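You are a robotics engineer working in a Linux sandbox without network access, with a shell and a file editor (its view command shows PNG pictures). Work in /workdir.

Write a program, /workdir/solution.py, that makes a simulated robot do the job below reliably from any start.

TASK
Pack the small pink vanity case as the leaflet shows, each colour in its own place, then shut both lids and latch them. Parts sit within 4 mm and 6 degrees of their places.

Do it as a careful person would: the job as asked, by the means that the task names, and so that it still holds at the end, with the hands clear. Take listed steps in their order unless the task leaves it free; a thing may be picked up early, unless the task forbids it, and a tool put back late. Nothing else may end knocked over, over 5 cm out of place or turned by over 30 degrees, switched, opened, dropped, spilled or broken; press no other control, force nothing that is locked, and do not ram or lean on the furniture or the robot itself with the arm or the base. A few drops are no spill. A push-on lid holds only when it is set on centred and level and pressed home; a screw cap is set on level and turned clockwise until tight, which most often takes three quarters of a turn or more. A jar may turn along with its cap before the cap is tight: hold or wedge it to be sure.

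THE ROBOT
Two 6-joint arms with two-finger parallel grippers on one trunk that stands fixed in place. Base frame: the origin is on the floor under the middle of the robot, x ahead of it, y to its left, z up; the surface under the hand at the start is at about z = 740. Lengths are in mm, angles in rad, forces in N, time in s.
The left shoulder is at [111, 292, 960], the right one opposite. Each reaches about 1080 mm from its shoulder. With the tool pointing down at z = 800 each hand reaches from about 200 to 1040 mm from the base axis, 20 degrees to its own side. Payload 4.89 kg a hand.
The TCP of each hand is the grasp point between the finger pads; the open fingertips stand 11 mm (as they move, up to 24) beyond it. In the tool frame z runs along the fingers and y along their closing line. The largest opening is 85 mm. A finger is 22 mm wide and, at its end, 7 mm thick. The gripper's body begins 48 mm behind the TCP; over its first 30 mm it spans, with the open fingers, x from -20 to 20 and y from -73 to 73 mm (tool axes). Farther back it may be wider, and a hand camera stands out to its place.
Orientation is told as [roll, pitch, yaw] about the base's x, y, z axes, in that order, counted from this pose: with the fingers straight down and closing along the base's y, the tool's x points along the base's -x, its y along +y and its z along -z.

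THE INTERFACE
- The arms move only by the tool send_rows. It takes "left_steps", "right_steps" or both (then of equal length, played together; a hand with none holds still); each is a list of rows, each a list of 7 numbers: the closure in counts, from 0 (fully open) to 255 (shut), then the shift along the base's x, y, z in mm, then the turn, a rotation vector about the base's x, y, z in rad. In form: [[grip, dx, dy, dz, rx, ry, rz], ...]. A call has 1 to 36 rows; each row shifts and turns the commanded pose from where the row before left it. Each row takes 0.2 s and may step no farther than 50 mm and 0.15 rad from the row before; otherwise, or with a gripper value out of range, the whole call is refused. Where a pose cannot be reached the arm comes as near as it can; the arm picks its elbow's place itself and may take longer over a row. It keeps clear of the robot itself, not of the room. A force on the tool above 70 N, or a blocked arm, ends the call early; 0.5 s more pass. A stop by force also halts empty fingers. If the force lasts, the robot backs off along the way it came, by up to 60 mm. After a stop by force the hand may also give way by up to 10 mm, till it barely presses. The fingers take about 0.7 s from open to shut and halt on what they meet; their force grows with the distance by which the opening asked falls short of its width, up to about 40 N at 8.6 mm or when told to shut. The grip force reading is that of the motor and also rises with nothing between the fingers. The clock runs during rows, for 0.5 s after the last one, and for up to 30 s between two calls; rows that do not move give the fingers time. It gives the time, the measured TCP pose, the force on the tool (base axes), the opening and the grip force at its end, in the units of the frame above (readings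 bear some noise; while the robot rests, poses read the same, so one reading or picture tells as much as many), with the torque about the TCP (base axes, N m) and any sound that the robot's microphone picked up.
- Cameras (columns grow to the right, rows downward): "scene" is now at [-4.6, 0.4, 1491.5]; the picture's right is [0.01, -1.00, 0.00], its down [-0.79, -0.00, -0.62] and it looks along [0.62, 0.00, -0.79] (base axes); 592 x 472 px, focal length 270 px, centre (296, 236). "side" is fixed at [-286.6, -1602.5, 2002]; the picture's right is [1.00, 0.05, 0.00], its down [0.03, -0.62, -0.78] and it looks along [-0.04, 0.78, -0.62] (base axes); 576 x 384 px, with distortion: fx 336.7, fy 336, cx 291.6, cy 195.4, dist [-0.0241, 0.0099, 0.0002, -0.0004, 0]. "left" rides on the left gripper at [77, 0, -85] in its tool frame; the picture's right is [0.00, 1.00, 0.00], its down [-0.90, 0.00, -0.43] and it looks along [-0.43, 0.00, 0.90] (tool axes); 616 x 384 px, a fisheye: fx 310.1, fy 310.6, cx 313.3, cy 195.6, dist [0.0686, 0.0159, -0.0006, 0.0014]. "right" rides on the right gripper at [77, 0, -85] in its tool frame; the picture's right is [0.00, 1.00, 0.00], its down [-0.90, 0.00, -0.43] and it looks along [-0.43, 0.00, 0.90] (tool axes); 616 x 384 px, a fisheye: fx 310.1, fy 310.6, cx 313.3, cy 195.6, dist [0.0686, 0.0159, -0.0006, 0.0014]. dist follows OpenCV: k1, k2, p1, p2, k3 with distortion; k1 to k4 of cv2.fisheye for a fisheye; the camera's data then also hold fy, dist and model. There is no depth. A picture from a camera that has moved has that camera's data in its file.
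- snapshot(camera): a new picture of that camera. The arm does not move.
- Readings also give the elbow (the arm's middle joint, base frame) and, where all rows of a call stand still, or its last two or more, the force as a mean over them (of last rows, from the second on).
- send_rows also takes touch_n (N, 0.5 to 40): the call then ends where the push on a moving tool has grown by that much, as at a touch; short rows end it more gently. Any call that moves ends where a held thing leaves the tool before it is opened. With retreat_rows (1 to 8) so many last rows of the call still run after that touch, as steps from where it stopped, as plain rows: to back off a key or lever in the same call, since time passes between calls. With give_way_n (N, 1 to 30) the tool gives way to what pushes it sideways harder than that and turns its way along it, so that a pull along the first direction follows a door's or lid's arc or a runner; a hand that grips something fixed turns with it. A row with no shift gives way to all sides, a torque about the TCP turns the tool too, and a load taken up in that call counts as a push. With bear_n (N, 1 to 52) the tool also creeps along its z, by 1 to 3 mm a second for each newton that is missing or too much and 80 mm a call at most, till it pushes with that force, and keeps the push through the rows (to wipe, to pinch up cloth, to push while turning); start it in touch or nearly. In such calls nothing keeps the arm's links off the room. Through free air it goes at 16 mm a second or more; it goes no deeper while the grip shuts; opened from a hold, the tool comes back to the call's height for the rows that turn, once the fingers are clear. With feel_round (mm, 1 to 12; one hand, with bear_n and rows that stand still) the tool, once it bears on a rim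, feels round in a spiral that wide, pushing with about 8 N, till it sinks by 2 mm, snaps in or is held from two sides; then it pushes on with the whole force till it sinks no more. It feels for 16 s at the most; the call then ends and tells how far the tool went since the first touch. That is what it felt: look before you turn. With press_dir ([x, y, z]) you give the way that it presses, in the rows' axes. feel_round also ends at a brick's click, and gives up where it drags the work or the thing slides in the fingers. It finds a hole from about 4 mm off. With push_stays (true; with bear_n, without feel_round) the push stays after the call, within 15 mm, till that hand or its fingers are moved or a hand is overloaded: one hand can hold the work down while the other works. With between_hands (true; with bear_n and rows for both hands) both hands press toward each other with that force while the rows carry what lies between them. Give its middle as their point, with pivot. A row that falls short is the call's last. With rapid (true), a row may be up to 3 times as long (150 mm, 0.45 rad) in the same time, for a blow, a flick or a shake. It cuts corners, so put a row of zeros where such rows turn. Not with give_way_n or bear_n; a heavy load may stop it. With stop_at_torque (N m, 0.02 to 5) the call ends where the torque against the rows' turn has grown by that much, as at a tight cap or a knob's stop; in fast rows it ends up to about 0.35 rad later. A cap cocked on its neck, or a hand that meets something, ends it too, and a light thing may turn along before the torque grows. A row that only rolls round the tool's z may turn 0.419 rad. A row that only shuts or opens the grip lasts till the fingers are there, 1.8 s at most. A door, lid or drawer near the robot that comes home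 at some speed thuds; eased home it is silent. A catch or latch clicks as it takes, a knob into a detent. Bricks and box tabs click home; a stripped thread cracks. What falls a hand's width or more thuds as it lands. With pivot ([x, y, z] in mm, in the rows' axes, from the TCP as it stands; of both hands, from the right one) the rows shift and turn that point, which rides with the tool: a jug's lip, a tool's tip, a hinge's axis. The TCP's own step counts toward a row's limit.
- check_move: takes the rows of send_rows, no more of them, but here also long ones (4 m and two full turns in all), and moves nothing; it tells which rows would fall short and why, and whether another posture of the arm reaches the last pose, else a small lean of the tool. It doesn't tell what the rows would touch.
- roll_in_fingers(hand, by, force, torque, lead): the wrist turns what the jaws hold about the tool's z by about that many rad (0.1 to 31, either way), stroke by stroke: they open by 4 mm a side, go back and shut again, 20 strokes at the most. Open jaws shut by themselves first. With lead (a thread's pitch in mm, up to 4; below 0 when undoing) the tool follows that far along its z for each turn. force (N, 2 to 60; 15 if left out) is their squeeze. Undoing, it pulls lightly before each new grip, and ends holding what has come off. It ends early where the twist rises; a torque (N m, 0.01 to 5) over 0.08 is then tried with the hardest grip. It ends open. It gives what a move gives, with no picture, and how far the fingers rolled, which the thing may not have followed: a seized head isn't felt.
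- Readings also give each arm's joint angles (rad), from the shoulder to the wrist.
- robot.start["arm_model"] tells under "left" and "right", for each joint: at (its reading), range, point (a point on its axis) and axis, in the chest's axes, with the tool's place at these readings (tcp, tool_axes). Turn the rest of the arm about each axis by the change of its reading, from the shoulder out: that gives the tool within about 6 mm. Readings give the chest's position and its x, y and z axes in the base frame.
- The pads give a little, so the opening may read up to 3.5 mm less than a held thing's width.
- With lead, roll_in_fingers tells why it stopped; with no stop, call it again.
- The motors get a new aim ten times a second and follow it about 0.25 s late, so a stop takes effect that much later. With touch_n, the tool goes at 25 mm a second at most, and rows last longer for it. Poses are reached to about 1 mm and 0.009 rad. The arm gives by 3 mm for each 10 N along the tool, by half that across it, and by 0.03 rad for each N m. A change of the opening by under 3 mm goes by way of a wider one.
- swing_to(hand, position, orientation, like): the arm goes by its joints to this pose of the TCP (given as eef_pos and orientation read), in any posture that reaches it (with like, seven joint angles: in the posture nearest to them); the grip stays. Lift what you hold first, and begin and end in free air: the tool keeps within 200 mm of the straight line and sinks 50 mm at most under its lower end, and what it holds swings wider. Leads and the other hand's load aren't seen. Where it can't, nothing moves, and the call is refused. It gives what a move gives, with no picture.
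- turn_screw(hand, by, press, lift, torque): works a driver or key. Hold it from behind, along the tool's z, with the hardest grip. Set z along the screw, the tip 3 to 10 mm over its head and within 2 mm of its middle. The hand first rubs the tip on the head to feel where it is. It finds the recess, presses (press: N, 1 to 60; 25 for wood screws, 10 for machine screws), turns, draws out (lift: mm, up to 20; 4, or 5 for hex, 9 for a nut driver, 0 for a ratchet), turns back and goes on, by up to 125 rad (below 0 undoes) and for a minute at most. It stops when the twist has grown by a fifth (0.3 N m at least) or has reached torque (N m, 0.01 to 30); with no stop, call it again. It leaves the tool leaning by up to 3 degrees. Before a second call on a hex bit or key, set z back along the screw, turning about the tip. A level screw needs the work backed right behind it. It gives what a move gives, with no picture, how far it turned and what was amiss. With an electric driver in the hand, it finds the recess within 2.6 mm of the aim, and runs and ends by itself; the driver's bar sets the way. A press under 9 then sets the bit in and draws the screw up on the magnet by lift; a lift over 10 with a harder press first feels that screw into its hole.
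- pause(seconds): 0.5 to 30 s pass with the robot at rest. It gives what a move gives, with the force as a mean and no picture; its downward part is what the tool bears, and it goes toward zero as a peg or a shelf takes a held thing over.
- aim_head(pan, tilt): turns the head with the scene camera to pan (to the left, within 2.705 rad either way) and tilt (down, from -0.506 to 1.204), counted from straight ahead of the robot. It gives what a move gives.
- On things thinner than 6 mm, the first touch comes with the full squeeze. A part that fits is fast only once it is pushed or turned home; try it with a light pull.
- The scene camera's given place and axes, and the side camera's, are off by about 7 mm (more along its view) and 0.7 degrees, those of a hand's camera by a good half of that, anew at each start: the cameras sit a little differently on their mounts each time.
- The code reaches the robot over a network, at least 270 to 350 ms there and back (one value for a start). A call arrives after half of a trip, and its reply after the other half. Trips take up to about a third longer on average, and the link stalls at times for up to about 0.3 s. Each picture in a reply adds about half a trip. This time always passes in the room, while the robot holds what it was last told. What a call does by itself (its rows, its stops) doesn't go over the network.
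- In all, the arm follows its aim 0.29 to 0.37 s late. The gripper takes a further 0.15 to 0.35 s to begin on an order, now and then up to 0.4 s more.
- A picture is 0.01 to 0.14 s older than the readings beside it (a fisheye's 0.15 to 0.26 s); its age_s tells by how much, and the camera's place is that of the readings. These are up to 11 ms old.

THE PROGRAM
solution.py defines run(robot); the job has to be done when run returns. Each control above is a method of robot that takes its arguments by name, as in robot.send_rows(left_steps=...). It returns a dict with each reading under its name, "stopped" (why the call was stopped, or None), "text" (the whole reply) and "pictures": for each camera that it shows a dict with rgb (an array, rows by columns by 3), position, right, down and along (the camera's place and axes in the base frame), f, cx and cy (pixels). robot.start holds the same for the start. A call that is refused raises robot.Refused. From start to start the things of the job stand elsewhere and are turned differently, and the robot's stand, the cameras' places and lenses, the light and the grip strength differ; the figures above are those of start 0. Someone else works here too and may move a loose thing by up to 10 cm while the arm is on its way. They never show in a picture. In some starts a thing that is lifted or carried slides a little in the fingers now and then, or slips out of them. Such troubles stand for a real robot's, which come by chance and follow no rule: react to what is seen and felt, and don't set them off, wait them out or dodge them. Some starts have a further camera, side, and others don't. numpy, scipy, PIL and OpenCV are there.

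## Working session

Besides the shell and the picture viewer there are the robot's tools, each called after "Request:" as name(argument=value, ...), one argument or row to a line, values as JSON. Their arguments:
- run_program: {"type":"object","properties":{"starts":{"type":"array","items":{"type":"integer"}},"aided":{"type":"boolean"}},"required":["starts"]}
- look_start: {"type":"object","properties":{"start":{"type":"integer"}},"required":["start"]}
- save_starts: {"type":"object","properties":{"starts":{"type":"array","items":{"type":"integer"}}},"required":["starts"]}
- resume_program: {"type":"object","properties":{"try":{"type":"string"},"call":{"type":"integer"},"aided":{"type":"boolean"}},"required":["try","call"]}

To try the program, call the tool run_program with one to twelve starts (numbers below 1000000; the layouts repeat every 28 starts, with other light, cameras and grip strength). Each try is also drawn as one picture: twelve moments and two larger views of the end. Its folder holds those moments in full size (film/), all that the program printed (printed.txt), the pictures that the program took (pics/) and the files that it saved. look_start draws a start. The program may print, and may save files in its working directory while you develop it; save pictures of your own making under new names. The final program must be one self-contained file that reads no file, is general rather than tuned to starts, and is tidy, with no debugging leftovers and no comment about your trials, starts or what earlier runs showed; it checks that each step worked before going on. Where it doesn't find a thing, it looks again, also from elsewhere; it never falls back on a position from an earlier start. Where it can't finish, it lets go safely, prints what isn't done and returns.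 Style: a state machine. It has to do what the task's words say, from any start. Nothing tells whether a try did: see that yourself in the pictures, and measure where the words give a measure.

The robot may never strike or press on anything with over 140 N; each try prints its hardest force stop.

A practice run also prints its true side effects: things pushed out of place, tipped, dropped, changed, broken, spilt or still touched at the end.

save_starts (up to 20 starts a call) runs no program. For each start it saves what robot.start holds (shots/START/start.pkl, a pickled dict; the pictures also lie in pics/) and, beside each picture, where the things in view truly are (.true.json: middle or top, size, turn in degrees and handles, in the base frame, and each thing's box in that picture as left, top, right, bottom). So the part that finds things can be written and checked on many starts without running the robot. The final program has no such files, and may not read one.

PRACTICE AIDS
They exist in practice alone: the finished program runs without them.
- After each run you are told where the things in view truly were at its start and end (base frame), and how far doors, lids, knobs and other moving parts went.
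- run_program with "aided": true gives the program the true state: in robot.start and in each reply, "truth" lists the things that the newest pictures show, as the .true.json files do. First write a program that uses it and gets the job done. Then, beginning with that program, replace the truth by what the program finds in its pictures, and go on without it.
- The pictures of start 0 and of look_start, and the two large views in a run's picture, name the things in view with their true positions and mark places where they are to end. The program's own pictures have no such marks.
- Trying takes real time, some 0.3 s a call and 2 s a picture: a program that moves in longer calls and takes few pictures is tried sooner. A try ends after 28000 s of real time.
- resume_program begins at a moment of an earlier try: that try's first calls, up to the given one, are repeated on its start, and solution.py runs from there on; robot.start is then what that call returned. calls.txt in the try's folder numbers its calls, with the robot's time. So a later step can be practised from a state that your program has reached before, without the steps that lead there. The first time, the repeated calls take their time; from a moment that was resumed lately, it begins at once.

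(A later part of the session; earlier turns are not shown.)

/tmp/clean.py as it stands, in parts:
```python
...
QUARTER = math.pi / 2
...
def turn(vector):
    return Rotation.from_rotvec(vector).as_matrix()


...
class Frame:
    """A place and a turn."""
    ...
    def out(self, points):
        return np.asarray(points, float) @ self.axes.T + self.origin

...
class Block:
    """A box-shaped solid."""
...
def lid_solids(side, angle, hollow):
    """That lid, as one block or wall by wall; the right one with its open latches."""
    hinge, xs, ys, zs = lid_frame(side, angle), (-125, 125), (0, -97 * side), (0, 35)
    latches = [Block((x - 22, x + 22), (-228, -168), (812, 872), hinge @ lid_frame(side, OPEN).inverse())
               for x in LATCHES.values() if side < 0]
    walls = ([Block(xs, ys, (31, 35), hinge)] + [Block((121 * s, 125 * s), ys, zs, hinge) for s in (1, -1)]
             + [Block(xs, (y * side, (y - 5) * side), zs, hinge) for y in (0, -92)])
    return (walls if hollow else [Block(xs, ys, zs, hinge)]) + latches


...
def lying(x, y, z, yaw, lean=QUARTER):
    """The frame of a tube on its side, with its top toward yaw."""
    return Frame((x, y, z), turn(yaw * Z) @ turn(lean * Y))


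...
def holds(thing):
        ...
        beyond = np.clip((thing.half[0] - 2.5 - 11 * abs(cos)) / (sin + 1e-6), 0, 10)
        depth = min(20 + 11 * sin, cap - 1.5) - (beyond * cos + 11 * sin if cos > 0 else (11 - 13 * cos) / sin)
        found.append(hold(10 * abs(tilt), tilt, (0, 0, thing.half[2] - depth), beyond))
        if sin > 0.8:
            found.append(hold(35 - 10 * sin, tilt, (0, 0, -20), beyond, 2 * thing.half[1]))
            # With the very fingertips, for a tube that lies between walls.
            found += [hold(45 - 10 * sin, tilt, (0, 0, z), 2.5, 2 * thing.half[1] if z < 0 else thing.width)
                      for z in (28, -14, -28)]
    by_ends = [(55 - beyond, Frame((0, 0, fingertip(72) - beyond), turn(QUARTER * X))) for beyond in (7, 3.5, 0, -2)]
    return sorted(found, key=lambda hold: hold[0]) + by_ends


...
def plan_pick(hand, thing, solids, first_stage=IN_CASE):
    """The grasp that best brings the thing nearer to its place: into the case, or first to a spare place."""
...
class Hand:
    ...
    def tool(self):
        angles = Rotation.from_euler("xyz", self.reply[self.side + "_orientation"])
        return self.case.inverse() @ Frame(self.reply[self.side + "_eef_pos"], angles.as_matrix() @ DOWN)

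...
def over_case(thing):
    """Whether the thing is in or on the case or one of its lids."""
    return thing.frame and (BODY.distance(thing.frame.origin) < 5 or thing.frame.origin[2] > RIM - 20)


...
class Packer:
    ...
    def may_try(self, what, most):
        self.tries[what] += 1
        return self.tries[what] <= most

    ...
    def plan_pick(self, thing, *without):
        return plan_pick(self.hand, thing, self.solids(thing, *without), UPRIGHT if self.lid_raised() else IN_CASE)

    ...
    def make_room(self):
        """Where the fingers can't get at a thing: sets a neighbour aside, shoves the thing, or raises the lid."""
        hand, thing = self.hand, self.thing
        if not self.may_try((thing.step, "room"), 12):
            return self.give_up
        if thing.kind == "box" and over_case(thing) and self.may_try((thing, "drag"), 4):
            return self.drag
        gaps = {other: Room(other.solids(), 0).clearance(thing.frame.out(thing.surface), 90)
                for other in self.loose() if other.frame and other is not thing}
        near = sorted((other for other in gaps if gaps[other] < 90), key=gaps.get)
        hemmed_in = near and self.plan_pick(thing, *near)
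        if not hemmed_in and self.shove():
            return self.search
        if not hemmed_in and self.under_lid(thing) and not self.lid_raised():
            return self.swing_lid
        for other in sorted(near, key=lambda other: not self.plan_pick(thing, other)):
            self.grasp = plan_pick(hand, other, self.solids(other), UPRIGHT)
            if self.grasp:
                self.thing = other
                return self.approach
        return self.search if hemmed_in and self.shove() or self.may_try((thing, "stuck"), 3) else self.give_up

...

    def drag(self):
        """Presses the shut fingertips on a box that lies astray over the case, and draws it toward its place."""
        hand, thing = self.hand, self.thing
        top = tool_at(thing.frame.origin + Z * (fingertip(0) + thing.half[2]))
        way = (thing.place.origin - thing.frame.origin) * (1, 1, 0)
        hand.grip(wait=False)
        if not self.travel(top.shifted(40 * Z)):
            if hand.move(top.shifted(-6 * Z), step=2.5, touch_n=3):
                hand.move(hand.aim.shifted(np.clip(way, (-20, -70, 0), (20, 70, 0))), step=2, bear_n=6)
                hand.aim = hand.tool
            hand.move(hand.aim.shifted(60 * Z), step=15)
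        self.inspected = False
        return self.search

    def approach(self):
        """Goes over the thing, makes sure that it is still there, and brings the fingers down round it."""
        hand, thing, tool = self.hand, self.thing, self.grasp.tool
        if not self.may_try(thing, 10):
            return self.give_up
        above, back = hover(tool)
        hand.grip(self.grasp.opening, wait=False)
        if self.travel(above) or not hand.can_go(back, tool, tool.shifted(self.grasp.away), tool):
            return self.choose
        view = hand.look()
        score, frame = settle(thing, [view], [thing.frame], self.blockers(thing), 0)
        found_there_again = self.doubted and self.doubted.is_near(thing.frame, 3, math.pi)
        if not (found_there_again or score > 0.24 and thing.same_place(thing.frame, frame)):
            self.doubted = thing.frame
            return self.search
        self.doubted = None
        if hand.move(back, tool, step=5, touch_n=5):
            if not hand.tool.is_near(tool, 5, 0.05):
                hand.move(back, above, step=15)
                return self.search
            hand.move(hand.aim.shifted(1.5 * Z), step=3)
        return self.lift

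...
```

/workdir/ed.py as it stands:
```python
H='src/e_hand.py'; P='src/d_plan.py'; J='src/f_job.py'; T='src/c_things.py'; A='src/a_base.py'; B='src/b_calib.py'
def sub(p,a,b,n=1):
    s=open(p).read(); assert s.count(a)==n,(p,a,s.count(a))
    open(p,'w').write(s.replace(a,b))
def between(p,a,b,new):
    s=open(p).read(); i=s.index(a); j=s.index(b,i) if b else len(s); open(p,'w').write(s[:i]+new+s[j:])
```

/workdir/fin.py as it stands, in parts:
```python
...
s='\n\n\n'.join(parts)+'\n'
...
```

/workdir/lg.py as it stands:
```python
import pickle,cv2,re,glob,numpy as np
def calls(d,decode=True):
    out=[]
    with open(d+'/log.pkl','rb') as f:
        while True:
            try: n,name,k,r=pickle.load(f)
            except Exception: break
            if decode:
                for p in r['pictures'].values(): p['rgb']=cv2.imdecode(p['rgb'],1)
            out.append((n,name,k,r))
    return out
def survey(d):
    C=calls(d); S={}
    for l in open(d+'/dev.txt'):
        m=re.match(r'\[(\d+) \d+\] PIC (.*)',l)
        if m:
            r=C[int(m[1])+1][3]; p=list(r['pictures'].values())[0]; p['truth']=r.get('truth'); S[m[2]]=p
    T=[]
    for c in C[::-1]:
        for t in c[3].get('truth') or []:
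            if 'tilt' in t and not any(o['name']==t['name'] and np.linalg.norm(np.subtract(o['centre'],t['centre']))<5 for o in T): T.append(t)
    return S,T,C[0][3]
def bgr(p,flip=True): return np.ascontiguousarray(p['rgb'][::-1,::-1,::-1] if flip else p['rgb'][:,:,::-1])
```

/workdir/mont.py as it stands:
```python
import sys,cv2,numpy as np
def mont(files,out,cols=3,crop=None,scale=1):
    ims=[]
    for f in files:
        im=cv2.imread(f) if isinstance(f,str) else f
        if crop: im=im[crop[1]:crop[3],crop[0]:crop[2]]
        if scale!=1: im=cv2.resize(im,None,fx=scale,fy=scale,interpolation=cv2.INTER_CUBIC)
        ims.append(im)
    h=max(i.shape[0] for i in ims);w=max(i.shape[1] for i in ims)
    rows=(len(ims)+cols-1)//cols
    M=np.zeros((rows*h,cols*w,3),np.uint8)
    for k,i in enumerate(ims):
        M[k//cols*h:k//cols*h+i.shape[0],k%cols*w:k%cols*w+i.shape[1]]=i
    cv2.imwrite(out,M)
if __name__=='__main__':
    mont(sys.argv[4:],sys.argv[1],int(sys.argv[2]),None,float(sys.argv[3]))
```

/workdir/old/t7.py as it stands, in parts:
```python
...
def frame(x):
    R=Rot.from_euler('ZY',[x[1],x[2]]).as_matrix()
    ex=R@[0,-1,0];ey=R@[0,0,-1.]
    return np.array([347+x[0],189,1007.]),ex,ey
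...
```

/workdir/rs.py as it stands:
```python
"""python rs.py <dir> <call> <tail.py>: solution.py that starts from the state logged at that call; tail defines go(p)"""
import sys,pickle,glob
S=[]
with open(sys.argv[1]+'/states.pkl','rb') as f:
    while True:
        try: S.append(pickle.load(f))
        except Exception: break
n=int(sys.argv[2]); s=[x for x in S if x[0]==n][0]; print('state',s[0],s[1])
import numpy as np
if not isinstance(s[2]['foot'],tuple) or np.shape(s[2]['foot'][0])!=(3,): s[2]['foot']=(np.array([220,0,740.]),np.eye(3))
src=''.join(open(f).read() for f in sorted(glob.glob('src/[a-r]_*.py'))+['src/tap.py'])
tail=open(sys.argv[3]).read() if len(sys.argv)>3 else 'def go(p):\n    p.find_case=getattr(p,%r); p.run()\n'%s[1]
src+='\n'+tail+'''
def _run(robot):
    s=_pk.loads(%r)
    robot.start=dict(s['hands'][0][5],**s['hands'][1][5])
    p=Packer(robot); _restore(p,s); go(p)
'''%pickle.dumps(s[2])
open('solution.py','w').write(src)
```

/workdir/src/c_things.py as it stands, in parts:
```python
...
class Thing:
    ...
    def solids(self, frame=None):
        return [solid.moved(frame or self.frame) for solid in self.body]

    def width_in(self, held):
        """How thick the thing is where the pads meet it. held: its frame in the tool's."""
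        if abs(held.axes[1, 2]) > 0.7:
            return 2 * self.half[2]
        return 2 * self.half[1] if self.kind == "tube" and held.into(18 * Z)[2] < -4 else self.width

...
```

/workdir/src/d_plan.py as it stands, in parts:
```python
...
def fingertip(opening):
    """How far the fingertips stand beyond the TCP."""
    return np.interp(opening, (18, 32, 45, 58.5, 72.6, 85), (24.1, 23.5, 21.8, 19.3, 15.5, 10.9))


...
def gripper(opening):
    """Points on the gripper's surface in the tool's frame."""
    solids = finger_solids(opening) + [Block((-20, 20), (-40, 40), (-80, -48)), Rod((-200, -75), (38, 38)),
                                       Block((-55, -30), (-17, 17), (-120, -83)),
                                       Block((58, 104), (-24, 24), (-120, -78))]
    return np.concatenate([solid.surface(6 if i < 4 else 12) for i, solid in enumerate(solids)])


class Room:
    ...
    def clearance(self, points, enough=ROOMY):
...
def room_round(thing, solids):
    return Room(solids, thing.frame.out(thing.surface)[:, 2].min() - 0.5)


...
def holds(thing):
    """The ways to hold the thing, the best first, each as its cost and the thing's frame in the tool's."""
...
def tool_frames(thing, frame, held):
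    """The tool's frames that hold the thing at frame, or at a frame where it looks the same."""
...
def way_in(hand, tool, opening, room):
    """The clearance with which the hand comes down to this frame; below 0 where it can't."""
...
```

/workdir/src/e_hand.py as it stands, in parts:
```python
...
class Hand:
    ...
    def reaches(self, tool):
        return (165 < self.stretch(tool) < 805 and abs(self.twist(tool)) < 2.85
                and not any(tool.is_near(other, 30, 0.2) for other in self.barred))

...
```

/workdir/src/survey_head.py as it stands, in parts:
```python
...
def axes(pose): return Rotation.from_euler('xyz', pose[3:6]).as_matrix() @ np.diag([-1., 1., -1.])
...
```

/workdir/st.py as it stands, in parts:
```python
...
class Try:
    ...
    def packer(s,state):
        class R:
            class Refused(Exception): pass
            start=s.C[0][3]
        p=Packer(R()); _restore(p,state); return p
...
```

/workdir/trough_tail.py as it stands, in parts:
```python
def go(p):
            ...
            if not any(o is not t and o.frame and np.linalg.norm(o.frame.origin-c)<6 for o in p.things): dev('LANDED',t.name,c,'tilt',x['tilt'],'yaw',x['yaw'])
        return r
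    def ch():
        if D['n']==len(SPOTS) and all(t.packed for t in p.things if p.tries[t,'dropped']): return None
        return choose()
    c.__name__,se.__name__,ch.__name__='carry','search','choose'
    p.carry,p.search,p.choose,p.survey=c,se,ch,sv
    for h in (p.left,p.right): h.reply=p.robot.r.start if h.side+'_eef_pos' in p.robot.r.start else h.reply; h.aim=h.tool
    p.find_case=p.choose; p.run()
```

```bash
cd /workdir; cut -c1-190 runs/042_start133/dev.txt | grep -v "others\|nominal\|fits\|== \|cpu\|^right\|^chest\|^head" | head -70
```

```text
[0 120] plan green box NONE
[0 120] plan lemon box 0 0.00 0.38 8.60 72 [ 0.  0. 15.]
[0 120] plan lilac box 0 5.86 12.91 9.36 62 [22.3 -0.5 50.3]
[0 120] plan white box 0 0.00 12.74 8.65 62 [ 0.  0. 15.]
[4 126] hover lemon box at [277.1 319.3 747.4] ERR [ 1.1 -0.7 -2.6] tilt 0.7/0 dyaw 0.2 0.80 [ 0.45  0.05 -3.17]
[6 134] grip 50.60 [ 1.66 -0.55  1.89]
[10 143] DEVDROP lemon box -55 120 930 0
[10 143] DROPPED lemon box [-51.3 120.1 931.2]
[26 163] found inside lemon box at [-52.8 111.7 852.6] ERR [ 0.2 -0.3 -0.4] tilt 45.4/45 dyaw 0.1 0.83
[26 163] LANDED lemon box [-52.  112.3 853. ] tilt 45 yaw -90.00
[26 163] plan lemon box NONE
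[29 175] STOP stopped in row 15 (left hand): the force on the tool changed by as much as was asked; the commanded pose now l
[31 184] MISS [  0.4   0.2 -53. ]
[31 184] dragged [-30.7  40.7 844.4] [-1.2  0.  -0.3] ght_joint angles: [-0.532, -0.244, 0.0, 2.112, 1.826, 1.593, -0.531]
left joints allow a turn about the tool's z of: [3.665, -2.269]
[32 187] after [-0.8 -0.2 -0.7]
[47 206] found inside lemon box at [-34.   26.5 846.5] ERR [-9.  11.5 71.5] tilt 6.3/180 dyaw -88.4 0.29
[62 236] found lemon box at [-12.3 549.8 753.3] ERR [ 12.7 534.8 -21.7] tilt 2.5/180 dyaw 4.9 0.13
[62 236] LANDED lemon box [-24.   15.3 775. ] tilt 180 yaw 97.00
[62 236] plan green box NONE
[62 236] plan lilac box 0 5.86 12.91 9.36 62 [22.3 -0.5 50.3]
[62 236] plan white box 0 0.00 12.74 8.65 62 [ 0.  0. 15.]
[66 243] hover white box at [110.5 340.9 755.1] ERR [ 0.5 -0.1 -0.9] tilt 0.6/0 dyaw 0.2 0.74 [ 0.09  0.07 -1.45]
[68 251] grip 50.70 [0.66 0.46 0.77]
[72 258] DEVDROP white box 20 140 950 0.30
[72 258] DROPPED white box [ 21.  140.4 948.5]
[88 279] found inside white box at [ 20.6 137.5 847.7] ERR [-0.4  3.5 -5.3] tilt 17.2/45 dyaw 0.0 0.65
[88 279] LANDED white box [ 22.  134.3 853. ] tilt 45 yaw -90.00
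[88 279] plan white box NONE
[91 291] STOP stopped in row 12 (left hand): the force on the tool changed by as much as was asked; the commanded pose now l
[93 300] MISS [ -0.4   1.1 -46.2]
[93 300] dragged [  1.   67.7 851.5] [0.8 0.3 0.4] ght_joint angles: [-0.532, -0.244, 0.0, 2.112, 1.826, 1.593, -0.531]
left joints allow a turn about the tool's z of: [3.665, -2.443]
[94 303] after [ 0.2 -0.8  1.6]
[109 322] found inside white box at [ 19.7 130.7 852.6] ERR [-0.3  0.7 -0.4] tilt 45.2/45 dyaw 0.2 0.84
[109 322] LANDED white box [ 21.  130.3 853. ] tilt 45 yaw -90.00
[109 322] plan white box NONE
[112 332] STOP stopped in row 16 (left hand): the force on the tool changed by as much as was asked; the commanded pose now l
[114 341] MISS [  0.7   0.8 -46.9]
[114 341] dragged [  0.5  60.4 847.3] [-0.2  0.3  0. ] ght_joint angles: [-0.532, -0.244, 0.0, 2.112, 1.826, 1.593, -0.532]
left joints allow a turn about the tool's z of: [3.665, -2.443]
[115 344] after [-0.5 -1.  -0.9]
[130 362] found inside white box at [ 19.  126.2 852.9] ERR [ 0.   0.2 -0.1] tilt 44.0/45 dyaw 0.1 0.84
[130 362] LANDED white box [ 20.  126.3 853. ] tilt 45 yaw -90.00
[130 362] plan white box NONE
[133 374] STOP stopped in row 16 (left hand): the force on the tool changed by as much as was asked; the commanded pose now l
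[135 383] MISS [ -0.6  -0.3 -47.1]
[135 383] dragged [ -1.9  54.8 847.2] [ 0.   0.3 -0.2] ght_joint angles: [-0.532, -0.244, 0.0, 2.112, 1.826, 1.593, -0.531]
left joints allow a turn about the tool's z of: [3.665, -2.269]
[136 386] after [ 0.9  0.3 -1.8]
[151 404] found inside white box at [ 17.9 121.7 852.6] ERR [-0.1  0.7 -0.4] tilt 45.0/45 dyaw 0.2 0.85
[151 404] LANDED white box [ 19.  121.3 853. ] tilt 45 yaw -90.00
[151 404] plan white box NONE
[154 416] STOP stopped in row 15 (left hand): the force on the tool changed by as much as was asked; the commanded pose now l
[156 426] MISS [ -0.4   1.2 -45.4]
[156 426] dragged [ -2.   52.4 849.7] [-0.4 -0.5 -0.5] ght_joint angles: [-0.532, -0.244, 0.0, 2.112, 1.826, 1.593, -0.532]
left joints allow a turn about the tool's z of: [3.665, -2.269]
[157 428] after [ 0.7 -0.3  0.1]
[172 447] found inside white box at [ 16.6 117.1 852.8] ERR [-0.4  0.1 -0.2] tilt 45.0/45 dyaw 0.3 0.85
[172 447] LANDED white box [ 18.  117.3 853. ] tilt 45 yaw -90.00
[172 447] plan white box NONE
[187 470] found inside white box at [ 16.7 117.  852.6] ERR [-0.3 -0.  -0.4] tilt 44.9/45 dyaw 0.3 0.85
[187 470] LANDED white box [ 18.  117.3 853. ] tilt 45 yaw -90.00
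[187 470] plan white box NONE
[202 495] found inside white box at [ 16.7 117.1 852.8] ERR [-0.3  0.1 -0.2] tilt 45.0/45 dyaw 0.3 0.85
[202 495] LANDED white box [ 18.  117.3 853. ] tilt 45 yaw -90.00
[202 495] plan white box NONE
[217 519] found inside white box at [ 16.7 117.1 852.7] ERR [-0.3  0.1 -0.3] tilt 44.8/45 dyaw 0.3 0.85
[217 519] LANDED white box [ 18.  117.3 853. ] tilt 45 yaw -90.00
[217 519] plan white box NONE
```

```bash
cd /workdir; cat > e1.py <<'E'
from ed import *
sub(J,'''        if thing.kind == "box" and over_case(thing) and self.may_try((thing, "drag"), 4):
            return self.drag
''','')
between(J,'    def drag(self):','    def approach(self):','')
sub(T,'''    walls = ([Block(xs, ys, (31, 35), hinge)] + [Block((121 * s, 125 * s), ys, zs, hinge) for s in (1, -1)]
             + [Block(xs, (y * side, (y - 5) * side), zs, hinge) for y in (0, -92)])''','''    walls = ([Block(xs, ys, (29, 35), hinge)] + [Block((119 * s, 125 * s), ys, zs, hinge) for s in (1, -1)]
             + [Block(xs, (y * side, (y - 7) * side), zs, hinge) for y in (0, -90)])''')
sub(P,"for beyond in (7, 3.5, 0, -2)]","for beyond in (6, 2, -2, -5)]")
E
PYTHONPATH=. python e1.py; python fin.py /tmp/clean.py; cat > t35.py <<'E'
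from st import *
T=Try('runs/038_start129'); s=[x for x in T.S if x[0]==173][0]; p=T.packer(s[2]); h=p.hand
for t in (p.things[5],p.things[6],p.things[9]):
    f0=t.frame
    for x in (-60,0,50):
        for yaw in (0,np.pi):
            t.frame=lying(x,123,827.5+1.414*t.half[0],yaw); t0=time.process_time()
            g=p.plan_pick(t); print(t.name,x,NOTE.lines[-1],g and (g.tool.origin,g.tool.axes[:,2],g.width),round(time.process_time()-t0,1))
    t.frame=f0
E
export OMP_NUM_THREADS=1 OPENBLAS_NUM_THREADS=1; timeout 500 python t35.py
```

```text
unused: []
undefined: set()
1742 lines
orange lip colour -60 plan orange lip colour 2 53 20.68 1.90 85 [-0.  0. 55.] (array([-60.  , 123.  , 856.15]), array([ 0., -0., -1.]), np.float64(72.0)) 0.4
orange lip colour -60 plan orange lip colour 2 53 20.14 1.90 85 [ 0. -0. 55.] (array([-60.  , 123.  , 856.15]), array([-0.,  0., -1.]), np.float64(72.0)) 0.4
orange lip colour 0 plan orange lip colour 2 60 6.27 1.90 85 [ 0.  0. 15.] (array([ -0.  , 123.  , 863.15]), array([ 0., -0., -1.]), np.float64(72.0)) 0.4
orange lip colour 0 plan orange lip colour 2 60 5.79 1.90 85 [ 0.  0. 15.] (array([  0.  , 123.  , 863.15]), array([-0.,  0., -1.]), np.float64(72.0)) 0.4
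orange lip colour 50 plan orange lip colour 2 60 11.92 1.90 85 [ 0.  0. 15.] (array([ 50.  , 123.  , 863.15]), array([ 0., -0., -1.]), np.float64(72.0)) 0.4
orange lip colour 50 plan orange lip colour 2 60 11.49 1.90 85 [ 0.  0. 15.] (array([ 50.  , 123.  , 863.15]), array([-0.,  0., -1.]), np.float64(72.0)) 0.4
teal nail lacquer -60 plan teal nail lacquer 2 49 19.79 1.90 85 [-0.  0. 55.] (array([-60.  , 123.  , 856.96]), array([ 0., -0., -1.]), np.float64(72.0)) 0.5
teal nail lacquer -60 plan teal nail lacquer 2 49 19.25 1.90 85 [ 0. -0. 55.] (array([-60.  , 123.  , 856.96]), array([-0.,  0., -1.]), np.float64(72.0)) 0.5
teal nail lacquer 0 plan teal nail lacquer 2 57 3.71 1.90 85 [ 0.  0. 15.] (array([ -0.  , 123.  , 864.96]), array([ 0., -0., -1.]), np.float64(72.0)) 0.5
teal nail lacquer 0 plan teal nail lacquer 2 57 3.24 1.90 85 [ 0.  0. 15.] (array([  0.  , 123.  , 864.96]), array([-0.,  0., -1.]), np.float64(72.0)) 0.5
teal nail lacquer 50 plan teal nail lacquer 2 60 5.12 1.90 85 [ 0.  0. 15.] (array([ 50.  , 123.  , 867.96]), array([ 0., -0., -1.]), np.float64(72.0)) 0.5
teal nail lacquer 50 plan teal nail lacquer 2 60 4.69 1.90 85 [ 0.  0. 15.] (array([ 50.  , 123.  , 867.96]), array([-0.,  0., -1.]), np.float64(72.0)) 0.5
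cream skin tint -60 plan cream skin tint 2 49 18.05 1.90 85 [ 0.  0. 15.] (array([-60.  , 123.  , 862.05]), array([ 0., -0., -1.]), np.float64(73.0)) 0.5
cream skin tint -60 plan cream skin tint 2 49 17.52 1.90 85 [ 0.  0. 15.] (array([-60.  , 123.  , 862.05]), array([-0.,  0., -1.]), np.float64(73.0)) 0.4
cream skin tint 0 plan cream skin tint 2 53 2.17 1.90 85 [ 0.  0. 15.] (array([ -0.  , 123.  , 866.05]), array([ 0., -0., -1.]), np.float64(73.0)) 0.4
cream skin tint 0 plan cream skin tint 2 53 1.69 1.90 85 [ 0.  0. 15.] (array([  0.  , 123.  , 866.05]), array([-0.,  0., -1.]), np.float64(73.0)) 0.4
cream skin tint 50 plan cream skin tint 2 57 2.16 1.90 85 [ 0.  0. 15.] (array([ 50.  , 123.  , 870.05]), array([ 0., -0., -1.]), np.float64(73.0)) 0.4
cream skin tint 50 plan cream skin tint 2 57 1.73 1.90 85 [ 0.  0. 15.] (array([ 50.  , 123.  , 870.05]), array([-0.,  0., -1.]), np.float64(73.0)) 0.4
```

```bash
cd /workdir; cat > e1.py <<'E'
from ed import *
sub(P,"[(55 - beyond, Frame((0, 0, fingertip(72) - beyond), turn(QUARTER * X))) for beyond in (6, 2, -2, -5)]","[(70 - 3 * beyond, Frame((0, 0, fingertip(72) - beyond), turn(QUARTER * X))) for beyond in (6, 3, 0)]")
E
PYTHONPATH=. python e1.py; (echo "SPOTS=[(-40,135,950,0),(20,140,960,1.3),(0,125,950,0.6)]"; cat trough_tail.py) | sed 's/^    p.find_case=p.choose; p.run()/    p.things[5].frame=None; p.find_case=p.choose; p.run()/' > tt.py; python rs.py runs/038_start129 173 tt.py
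```

```text
state 173 choose
```

Request:
resume_program(
  try="038_start129",
  call=173,
  aided=true,
)

```text
start 129: the program ran to its end; ended at 568 s after 114 calls; force stops 0; side effects: none; picture: runs/043_start129/film.png
truly, at the start (base frame, mm): case divider middle [546.0, -367.0, 776.0], turned -90.0 degrees; case divider middle [584.0, -367.0, 776.0], turned -90.0 degrees; matte lip colour middle [482.0, 474.0, 776.0], turned -99.0 degrees; matte lip colour middle [387.0, 347.0, 782.0], turned 134.0 degrees; matte lip colour middle [309.0, 447.0, 751.0], turned 174.0 degrees; matte lip colour middle [646.0, 224.0, 751.0], turned -90.0 degrees; nail lacquer middle [246.0, 217.0, 776.0], turned 44.0 degrees; nail lacquer middle [421.0, 470.0, 776.0], turned 157.0 degrees; nail lacquer middle [399.0, 287.0, 782.0], turned 103.0 degrees; skin tint middle [633.0, 313.0, 776.0], turned -170.0 degrees; skin tint middle [290.0, 97.0, 782.0], turned 2.0 degrees; small lift-out tray middle [395.0, -404.0, 766.0], turned -98.0 degrees; wispy lash box middle [595.0, 431.0, 754.0], turned 38.0 degrees; cotton pad box middle [513.0, 322.0, 756.0], turned 103.0 degrees; brow palette middle [457.0, 197.0, 756.0], turned -173.0 degrees; hoop earring box middle [365.0, 174.0, 756.0], turned 75.0 degrees
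truly, at the end (base frame, mm): case divider middle [473.0, -46.0, 781.0], turned 90.0 degrees; case divider middle [394.0, -46.0, 781.0], turned 90.0 degrees; matte lip colour middle [515.0, 17.0, 787.0], turned -38.0 degrees; matte lip colour middle [513.0, -25.0, 787.0], turned 119.0 degrees; matte lip colour middle [515.0, -66.0, 787.0], turned 162.0 degrees; matte lip colour middle [365.0, 78.0, 843.0], turned -90.0 degrees; nail lacquer middle [246.0, 217.0, 776.0], turned 44.0 degrees; nail lacquer middle [421.0, 470.0, 776.0], turned 157.0 degrees; nail lacquer middle [399.0, 287.0, 782.0], turned 103.0 degrees; skin tint middle [633.0, 313.0, 776.0], turned -170.0 degrees; skin tint middle [582.0, 222.0, 782.0], turned 17.0 degrees; small lift-out tray middle [395.0, -404.0, 766.0], turned -98.0 degrees; wispy lash box middle [595.0, 431.0, 754.0], turned 38.0 degrees; cotton pad box middle [513.0, 322.0, 756.0], turned 103.0 degrees; brow palette middle [457.0, 197.0, 756.0], turned -173.0 degrees; hoop earring box middle [365.0, 174.0, 756.0], turned 75.0 degrees
The orange lip colour slipped out of the fingers and is looked for again.
Not done: orange lip colour, teal nail lacquer, yellow nail lacquer, blue nail lacquer, cream skin tint, brown skin tint, tray, green box, lemon box, lilac box, white box, left lid, right lid, back latch, front latch
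```

```bash
cd /workdir; cut -c1-190 runs/043_start129/dev.txt | grep -v "others\|nominal\|fits\|== \|cpu\|STOP\|ends" | head -40; cat > t36.py <<'E'
from st import *
T=Try(sys.argv[1]); s=[x for x in T.S if x[1]=='make_room'][0]; p=T.packer(s[2]); t=p.thing; h=p.hand
sol=p.solids(t); room=room_round(t,sol); print(t.frame.origin,t.frame.axes[:,2])
for c,held in holds(t):
    w=t.width_in(held); r=[]
    for tool in tool_frames(t,t.frame,held):
        r.append((tool.axes[:,2].round(2).tolist(),bool(h.reaches(tool)),round(float(room.clearance(tool.out(gripper(w+6)))),1),round(float(way_in(h,tool,w+6,room)),1)))
    if r and max(x[2] for x in r)>-3.2: print(round(c),held.origin,r)
E
python t36.py runs/043_start129
```

```text
[21 419] found orange lip colour at [197.5 269.7 754.6] ERR [ 0.5 -0.3  0.6] tilt 96.0/95 dyaw 0.0 0.83
[21 419] LANDED orange lip colour [195.7 270.5 754. ] tilt 95 yaw -98.00
[21 419] plan orange lip colour 2 15.71 7.66 1.89 41.50 [ 0.  0. 15.]
[25 425] hover orange lip colour at [197.3 269.9 753.8] ERR [ 0.3 -0.1 -0.2] tilt 98.9/95 dyaw 0.0 0.79 [-0.23  0.16 -0.78]
[27 433] grip 21.80 [-0.22  1.61  0.53]
[31 441] DEVDROP orange lip colour -40 135 950 0
[31 441] DROPPED orange lip colour [-40.4 136.9 952. ]
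[47 460] found inside orange lip colour at [-67.3 122.5 843.8] ERR [ 0.7 -0.5  0.8] tilt 89.4/90 dyaw 0.0 0.87
[47 460] LANDED orange lip colour [-69.3 123.5 843. ] tilt 90 yaw -90.00
[47 460] plan orange lip colour NONE
[47 460] plan orange lip colour NONE
[47 460] plan orange lip colour NONE
[47 460] plan orange lip colour NONE
[47 460] plan brown skin tint 1 4.19 4.76 1.79 44 [-21.7   5.9  50.2]
[51 468] hover brown skin tint at [-141.   141.6  781.2] ERR [ 2.  -0.4 -0.8] tilt 0.1/0 dyaw 0.0 0.69 [ 1.92 -0.43 -1.48]
[53 475] grip 23.50 [0.34 1.35 0.87]
[59 481] held brown skin tint at [149.9 272.  900.9] ERR [ 0.9  1.  -0.1] tilt 0.2/1 dyaw 0.0 [-0.79  0.    0.53] 0.17 23.50
[63 494] seat [0. 0. 0.] [-0.14 -1.22  0.21]
[66 499] plan orange lip colour NONE
[66 499] plan orange lip colour NONE
[66 499] plan orange lip colour NONE
[66 499] plan lemon box NONE
[81 518] found inside orange lip colour at [-67.1 122.6 844.3] ERR [ 0.9 -0.4  1.3] tilt 89.3/90 dyaw 0.0 0.86
[81 518] LANDED orange lip colour [-69.3 123.5 843. ] tilt 90 yaw -90.00
[81 518] plan orange lip colour NONE
[81 518] plan orange lip colour NONE
[81 518] plan orange lip colour NONE
[81 518] plan lemon box NONE
[96 539] found inside orange lip colour at [-67.2 122.6 843.6] ERR [ 0.8 -0.4  0.6] tilt 89.5/90 dyaw 0.0 0.87
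[96 539] LANDED orange lip colour [-69.3 123.5 843. ] tilt 90 yaw -90.00
[96 539] plan orange lip colour NONE
[96 539] plan orange lip colour NONE
[96 539] plan orange lip colour NONE
[96 539] plan lemon box NONE
[111 560] found inside orange lip colour at [-67.1 122.6 844. ] ERR [ 0.9 -0.4  1. ] tilt 89.6/90 dyaw 0.0 0.87
[111 560] LANDED orange lip colour [-69.3 123.5 843. ] tilt 90 yaw -90.00
[111 560] plan orange lip colour NONE
[111 560] plan orange lip colour NONE
[111 560] plan orange lip colour NONE
[111 560] plan lemon box NONE
[-67.26 122.55 843.83] [1.   0.   0.01]
6 [-9.4   0.   36.89] [([-0.8, -0.0, -0.6], True, -1.0, -1.0)]
6 [ 9.4   0.   36.89] [([-0.8, -0.0, -0.6], True, -3.0, -3.1)]
35 [-28.     0.    21.45] [([0.01, 0.0, -1.0], True, -2.9, -2.9)]
35 [14.    0.   21.46] [([0.01, 0.0, -1.0], True, -2.9, -2.9)]
35 [28.    0.   21.46] [([0.01, 0.0, -1.0], True, -2.9, -2.9)]
35 [28.    0.   21.45] [([0.01, 0.0, -1.0], True, -2.9, -2.9)]
35 [-14.     0.    21.46] [([0.01, 0.0, -1.0], True, -2.9, -2.9)]
35 [-28.     0.    21.46] [([0.01, 0.0, -1.0], True, -2.9, -2.9)]
35 [-26.63   0.    12.8 ] [([0.32, 0.0, -0.95], True, -2.9, -2.9)]
35 [26.63  0.   12.8 ] [([0.32, 0.0, -0.95], True, -2.9, -2.9)]
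37 [11.47  0.   29.49] [([0.58, 0.0, -0.81], True, -3.1, -3.2)]
37 [22.94  0.   37.52] [([0.58, 0.0, -0.81], True, -3.0, -3.0)]
37 [-11.47   0.    29.49] [([0.58, 0.0, -0.81], True, -3.1, -3.2)]
37 [-22.94   0.    37.52] [([0.58, 0.0, -0.81], True, -3.0, -3.0)]
52 [0.   0.   9.66] [([0.01, 0.0, -1.0], True, -2.1, -2.1)]
61 [ 0.    0.   12.66] [([0.01, 0.0, -1.0], True, -0.6, -0.6)]
70 [ 0.    0.   15.66] [([0.01, 0.0, -1.0], True, -0.6, -0.6)]
```

```bash
cd /workdir; (echo "SPOTS=[(30,135,950,0),(20,140,960,1.3),(0,125,950,0.6),(-10,150,960,0.2)]"; cat trough_tail.py) | sed 's/^    p.find_case=p.choose; p.run()/    p.things[5].frame=None; p.find_case=p.choose; p.run()/' > tt.py; python rs.py runs/038_start129 173 tt.py
```

```text
state 173 choose
```

Request:
resume_program(
  try="038_start129",
  call=173,
  aided=true,
)

```text
start 129: the program ran to its end; ended at 1446 s after 578 calls; force stops 0; side effects: none; picture: runs/044_start129/film.png
truly, at the start (base frame, mm): case divider middle [546.0, -367.0, 776.0], turned -90.0 degrees; case divider middle [584.0, -367.0, 776.0], turned -90.0 degrees; matte lip colour middle [482.0, 474.0, 776.0], turned -99.0 degrees; matte lip colour middle [387.0, 347.0, 782.0], turned 134.0 degrees; matte lip colour middle [309.0, 447.0, 751.0], turned 174.0 degrees; matte lip colour middle [646.0, 224.0, 751.0], turned -90.0 degrees; nail lacquer middle [246.0, 217.0, 776.0], turned 44.0 degrees; nail lacquer middle [421.0, 470.0, 776.0], turned 157.0 degrees; nail lacquer middle [399.0, 287.0, 782.0], turned 103.0 degrees; skin tint middle [633.0, 313.0, 776.0], turned -170.0 degrees; skin tint middle [290.0, 97.0, 782.0], turned 2.0 degrees; small lift-out tray middle [395.0, -404.0, 766.0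], turned -98.0 degrees; wispy lash box middle [595.0, 431.0, 754.0], turned 38.0 degrees; cotton pad box middle [513.0, 322.0, 756.0], turned 103.0 degrees; brow palette middle [457.0, 197.0, 756.0], turned -173.0 degrees; hoop earring box middle [365.0, 174.0, 756.0], turned 75.0 degrees
truly, at the end (base frame, mm): case divider middle [473.0, -46.0, 781.0], turned 90.0 degrees; case divider middle [394.0, -46.0, 781.0], turned 90.0 degrees; matte lip colour middle [515.0, 17.0, 787.0], turned -38.0 degrees; matte lip colour middle [513.0, -25.0, 787.0], turned 119.0 degrees; matte lip colour middle [515.0, -66.0, 787.0], turned 162.0 degrees; matte lip colour middle [515.0, -107.0, 787.0], turned 137.0 degrees; nail lacquer middle [434.0, 11.0, 787.0], turned -152.0 degrees; nail lacquer middle [432.0, -46.0, 787.0], turned -105.0 degrees; nail lacquer middle [434.0, -100.0, 787.0], turned 159.0 degrees; skin tint middle [633.0, 313.0, 776.0], turned -170.0 degrees; skin tint middle [371.0, 446.0, 776.0], turned -178.0 degrees; small lift-out tray middle [395.0, -404.0, 766.0], turned -98.0 degrees; wispy lash box middle [595.0, 431.0, 754.0], turned 38.0 degrees; cotton pad box middle [513.0, 322.0, 756.0], turned 103.0 degrees; brow palette middle [522.0, 225.0, 756.0], turned -176.0 degrees; hoop earring box middle [337.0, 294.0, 756.0], turned 90.0 degrees
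The orange lip colour slipped out of the fingers and is looked for again.
The yellow nail lacquer slipped out of the fingers and is looked for again.
The blue nail lacquer slipped out of the fingers and is looked for again.
The teal nail lacquer slipped out of the fingers and is looked for again.
Not done: cream skin tint, brown skin tint, tray, green box, lemon box, lilac box, white box, left lid, right lid, back latch, front latch
```

```bash
cd /workdir; cut -c1-170 runs/044_start129/dev.txt | grep -v "others\|nominal\|fits\|== \|cpu\|STOP\|ends" | uniq | head -60
```

```text
[21 419] found orange lip colour at [197.4 269.7 754.6] ERR [ 0.4 -0.3  0.6] tilt 95.9/95 dyaw 0.0 0.84
[21 419] LANDED orange lip colour [195.7 270.5 754. ] tilt 95 yaw -98.00
[21 419] plan orange lip colour 2 15.71 7.64 1.89 41.50 [ 0.  0. 15.]
[25 425] hover orange lip colour at [197.4 269.8 753.6] ERR [ 0.4 -0.2 -0.4] tilt 98.7/95 dyaw 0.0 0.79 [-0.03  0.08 -1.  ]
[27 433] grip 21.60 [0.33 0.86 0.83]
[31 441] DEVDROP orange lip colour 30 135 950 0
[31 441] DROPPED orange lip colour [ 30.3 135.7 950.9]
[47 460] found inside orange lip colour at [ -0.6 122.6 844.4] ERR [ 0.4 -0.4  1.4] tilt 92.1/90 dyaw 0.0 0.91
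[47 460] LANDED orange lip colour [ -2.3 123.5 843. ] tilt 90 yaw -90.00
[47 460] plan orange lip colour 2 52 21.01 1.90 85 [ 2. -0. 55.]
[51 467] hover orange lip colour at [ -0.7 123.1 843.9] ERR [0.3 0.1 0.9] tilt 94.4/90 dyaw 0.0 0.77 [-0.14  0.55 -0.52]
[53 473] grip 71.80 [0.75 0.83 1.77]
[59 480] held orange lip colour at [249.7 562.6 876.7] ERR [-1.3  0.6  0.7] tilt 89.9/88 dyaw 0.0 [-0.86  0.    0.25] -0.00 71.80
[62 491] seat [0. 0. 0.] [-0.39  0.4   2.78]
[65 497] plan orange lip colour 1 7.85 0.80 1.80 41.50 [ 0.  0. 15.]
[69 502] hover orange lip colour at [252.  561.  748.7] ERR [ 0.  -0.  -2.3] tilt 89.4/90 dyaw 0.0 0.78 [ 2.01  0.96 -1.86]
[71 511] grip 22.00 [ 0.45  0.48 -0.91]
[77 519] held orange lip colour at [153.9 269.5 898.9] ERR [ 2.9  0.5 -0.1] tilt 0.1/0 dyaw 0.0 [-1.3   0.    3.82] 0.18 22.00
[79 528] seat [0. 0. 0.] [ 0.84  0.26 -0.29]
[82 534] plan orange lip colour 0 0.00 0.06 7.10 41.50 [ 0.  0. 15.]
[86 537] hover orange lip colour at [147.6 270.1 782.7] ERR [-0.4  0.1  0.7] tilt 0.1/0 dyaw 0.0 0.61 [-2.37  0.11  0.73]
[88 543] grip 22.10 [-0.14  0.28  0.55]
[94 550] held orange lip colour at [ 79.7 -60.5 901.3] ERR [-0.3 -1.5 -0.7] tilt 0.2/0 dyaw 0.0 [0.86 0.   0.34] -0.02 22.10
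[97 562] seat [0. 0. 0.] [-0.15 -0.96 -0.55]
[102 569] sits orange lip colour at [ 81.9 -62.7 787. ] ERR [-0.1 -0.7  0. ] tilt 0.0/0 dyaw 0.0 0.53 [0.92 0.32 0.  ] 1
[102 569] plan teal nail lacquer 0 2.09 0.08 3.10 36 [ 0.  0. 15.]
[102 569] plan yellow nail lacquer 0 0.00 0.01 2.05 36 [ 0.  0. 15.]
[102 569] plan blue nail lacquer 0 0.00 0.00 3.13 36 [ 0.  0. 15.]
[106 576] hover yellow nail lacquer at [-13.3 514.2 780. ] ERR [-1.3 -0.8  4. ] tilt 0.1/0 dyaw 0.0 0.56 [-1.16 -0.47  2.58]
[108 582] grip 17.00 [-0.97 -1.13  1.58]
[112 590] DEVDROP yellow nail lacquer 20 140 960 1.30
[112 590] DROPPED yellow nail lacquer [ 20.  141.1 958.9]
[128 611] found inside yellow nail lacquer at [ 23.7 138.1 865. ] ERR [-0.3  0.1  2. ] tilt 44.4/45 dyaw 0.0 0.95
[128 611] LANDED yellow nail lacquer [ 22.7 138.5 863. ] tilt 45 yaw -170.00
[128 611] plan yellow nail lacquer 2 13.09 19.46 1.89 36 [ -1.2 -28.   47.3]
[132 618] hover yellow nail lacquer at [ 23.8 136.3 866.1] ERR [-0.2 -1.7  3.1] tilt 48.5/45 dyaw 0.0 0.73 [ 0.1  -1.81  1.1 ]
[134 624] grip 16.50 [0.2  1.17 0.01]
[140 632] held yellow nail lacquer at [  5.6 489.2 879. ] ERR [-0.4  0.2  1. ] tilt 90.0/91 dyaw 0.0 [-0.75  0.    0.8 ] 0.06 16.50
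[142 641] seat [0. 0. 0.] [0.95 0.34 1.18]
[145 647] plan teal nail lacquer 0 2.09 0.08 3.10 36 [ 0.  0. 15.]
[145 647] plan yellow nail lacquer 1 7.85 0.14 3.11 36 [ 0.  0. 15.]
[145 647] plan blue nail lacquer 0 0.00 0.00 3.13 36 [ 0.  0. 15.]
[149 650] hover blue nail lacquer at [-35.4 331.9 785.6] ERR [-1.4 -0.1  3.6] tilt 0.1/0 dyaw 0.0 0.53 [-1.62 -0.21  2.87]
[151 656] grip 16.50 [ 0.18 -0.56 -0.35]
[155 664] DEVDROP blue nail lacquer 0 125 950 0.60
[155 664] DROPPED blue nail lacquer [ -0.6 128.2 948.6]
[171 684] found inside blue nail lacquer at [-18.6 106.5 858.5] ERR [ 0.4 -0.5  1.5] tilt 96.4/97 dyaw 0.0 0.82
[171 684] LANDED blue nail lacquer [-20.3 107.5 857. ] tilt 97 yaw 170.00
[171 684] plan blue nail lacquer 1 26.52 3.37 1.79 48.00 [ 0.  0. 15.]
[175 691] hover blue nail lacquer at [-19.5 103.3 859.6] ERR [-0.5 -3.7  2.6] tilt 94.8/97 dyaw 0.0 0.76 [-0.87 -3.19  1.17]
[177 698] grip 29.40 [-0.22 -0.06 -0.43]
[183 706] held blue nail lacquer at [-95.1 339.7 902.5] ERR [ 0.9 -0.3  0.5] tilt 0.2/1 dyaw 0.0 [ 0.39  0.   -0.35] 0.24 29.40
[186 717] seat [0. 0. 0.] [-0.19  0.22  1.1 ]
[189 723] plan teal nail lacquer 0 2.09 0.08 3.10 36 [ 0.  0. 15.]
[189 723] plan yellow nail lacquer 1 7.85 0.14 3.11 36 [ 0.  0. 15.]
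[189 723] plan blue nail lacquer 0 2.09 0.01 3.65 36 [ 0.  0. 15.]
[193 727] hover teal nail lacquer at [-187.2  262.4  779.7] ERR [-0.2  0.4  3.7] tilt 0.2/0 dyaw 0.0 0.63 [-0.3   0.49  2.79]
[195 732] grip 16.40 [ 0.54  0.19 -0.18]
[199 741] heard: thud
[199 741] DEVDROP teal nail lacquer -10 150 960 0.20
```

```bash
cd /workdir; cut -c1-150 runs/044_start129/dev.txt | grep -v "others\|nominal\|fits\|== \|cpu\|STOP\|ends\|hover\|grip\|seat" | uniq | sed -n '/DEVDROP teal/,$p' | sed 's/ERR \[[^]]*\]//; s/dyaw 0.0//' | cut -c1-110 | head -90
```

```text
[199 741] DEVDROP teal nail lacquer -10 150 960 0.20
[199 741] DROPPED teal nail lacquer [ -9.8 150.1 961.7]
[215 760] found inside teal nail lacquer at [-15.6 116.9 840.4]  tilt 42.9/90  0.37
[230 785] found lilac box at [ 89.3 270.5 755.3]  tilt 0.5/0 dyaw -0.0 0.71
[230 785] found teal nail lacquer at [-62.1 136.6 758.6]  tilt 91.6/90  0.70
[230 785] found blue nail lacquer at [-95.7 339.8 782.6]  tilt 0.1/0  0.54
[230 785] LANDED teal nail lacquer [-61.3 142.5 761. ] tilt 90 yaw 125.00
[230 785] plan teal nail lacquer NONE
[230 785] plan yellow nail lacquer 1 7.85 0.14 3.11 36 [ 0.  0. 15.]
[230 785] plan blue nail lacquer 0 2.09 0.01 3.65 36 [ 0.  0. 15.]
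[242 806] held blue nail lacquer at [  1.4 -56.7 900.2]  tilt 0.1/0  [ 0.73  0.   -0.35] 0.13 16.80
[250 825] sits blue nail lacquer at [  0.8 -53.5 787. ]  tilt 0.0/0  0.71 [0.76 2.45 0.  ] 1
[250 825] plan teal nail lacquer NONE
[250 825] plan yellow nail lacquer 1 7.85 0.14 3.12 36 [ 0.  0. 15.]
[262 849] held yellow nail lacquer at [-64.8 489.6 901.3]  tilt 0.3/0  [0.77 0.   0.04] -0.09 16.40
[269 867] plan teal nail lacquer NONE
[269 867] plan yellow nail lacquer 0 2.09 0.00 2.02 36 [ 0.  0. 15.]
[281 887] held yellow nail lacquer at [  0.8   0.1 901.5]  tilt 0.2/1  [ 0.96  0.   -1.05] 0.12 16.20
[290 906] sits yellow nail lacquer at [  0.4  -0.2 787. ]  tilt 0.0/0  0.73 [ 0.37 -0.17  0.  ] 1
[290 906] plan teal nail lacquer NONE
[294 922] swung [ 0.51  0.7  -0.13] [-0.4, 0.2, 1.1]
[316 951] found teal nail lacquer at [-59.8 141.6 761.3]  tilt 88.4/90  0.76
[316 951] LANDED teal nail lacquer [-61.3 142.5 761. ] tilt 90 yaw 125.00
[316 951] plan teal nail lacquer NONE
[316 951] plan lemon box 1 0.00 0.03 3.52 72 [ 0.  0. 15.]
[328 969] held lemon box at [-95.5 269.1 875.4]  tilt 0.1/0 dyaw 0.2 [-0.39  0.    0.54] -0.41 50.70
[338 1000] swung [ 1.32  1.09 -0.24] [0.2, -0.3, 0.0]
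[339 1002] plan teal nail lacquer NONE
[343 1015] swung [1.21 0.9  0.67] [-0.2, 1.6, -0.3]
[365 1045] found teal nail lacquer at [-59.7 141.6 761. ]  tilt 89.2/90  0.75
[365 1045] LANDED teal nail lacquer [-61.3 142.5 761. ] tilt 90 yaw 125.00
[365 1045] plan teal nail lacquer NONE
[365 1045] plan brown skin tint 1 4.19 0.40 3.09 44 [-22.4   0.1  50.2]
[377 1067] held brown skin tint at [-64.9 490.9 901.6]  tilt 0.1/0  [0.36 0.   0.27] 0.18 24.30
[386 1101] swung [-0.18 -0.71  0.16] [0.5, -1.0, 0.0]
[387 1104] plan teal nail lacquer NONE
[391 1117] swung [-0.89  0.1   0.67] [-0.1, 1.7, 0.8]
[413 1146] found teal nail lacquer at [-59.7 141.5 760.9]  tilt 89.2/90  0.76
[413 1146] LANDED teal nail lacquer [-61.3 142.5 761. ] tilt 90 yaw 125.00
[413 1146] plan teal nail lacquer NONE
[413 1146] plan lemon box 1 2.93 0.09 1.73 72 [ 0.  0. 15.]
[425 1166] held lemon box at [-95.4 341.2 873. ]  tilt 0.1/0 dyaw 0.2 [-0.15  0.    0.74] -0.22 51.00
[433 1194] swung [0.02 0.49 0.26] [-0.6, -0.9, -0.4]
[434 1196] plan teal nail lacquer NONE
[438 1209] swung [-1.09  1.    0.27] [-0.9, 1.6, 1.5]
[460 1238] found teal nail lacquer at [-59.8 141.4 760.9]  tilt 89.0/90  0.76
[460 1238] LANDED teal nail lacquer [-61.3 142.5 761. ] tilt 90 yaw 125.00
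[460 1238] plan teal nail lacquer NONE
[460 1238] shove teal nail lacquer 85 [-0.99  0.17  0.  ] [-0.11 -0.64 -0.76]
[487 1284] found teal nail lacquer at [-117.7  158.3  760.7]  tilt 89.8/90  0.74
[487 1284] LANDED teal nail lacquer [-119.3  158.5  760. ] tilt 90 yaw 142.00
[487 1284] plan teal nail lacquer 2 26.81 0.51 1.86 48.00 [19.4 25.1 44.9]
[499 1305] held teal nail lacquer at [250.1 559.4 879.2]  tilt 90.2/90  [-0.73  0.    0.49] 0.06 28.00
[508 1336] swung [-0.08 -0.11 -0.64] [-0.4, -1.7, 0.1]
[509 1338] plan teal nail lacquer 1 10.12 0.24 1.85 36 [ 0.  0. 15.]
[521 1358] held teal nail lacquer at [246.  559.3 901. ]  tilt 5.3/0  [1.36 0.   3.2 ] 92.15 16.20
[526 1361] held teal nail lacquer at [250.2 559.  900.5]  tilt 0.1/5  [ 0.09  0.   -0.03] 0.06 16.20
[533 1379] plan teal nail lacquer 0 0.00 0.05 3.79 36 [ 0.  0. 15.]
[558 1408] found teal nail lacquer at [257.8 558.5 777. ]  tilt 0.1/0  0.82
[558 1408] LANDED teal nail lacquer [255.7 558.5 776. ] tilt 0 yaw 133.00
[558 1408] plan teal nail lacquer 0 0.00 0.05 3.79 36 [ 0.  0. 15.]
[570 1427] held teal nail lacquer at [  1.8  55.5 901.5]  tilt 0.3/1  [ 1.37  0.   -0.65] -0.01 16.60
[578 1446] sits teal nail lacquer at [  1.2  57.3 787. ]  tilt 0.0/0  0.73 [1.19 1.27 0.  ] 1
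```

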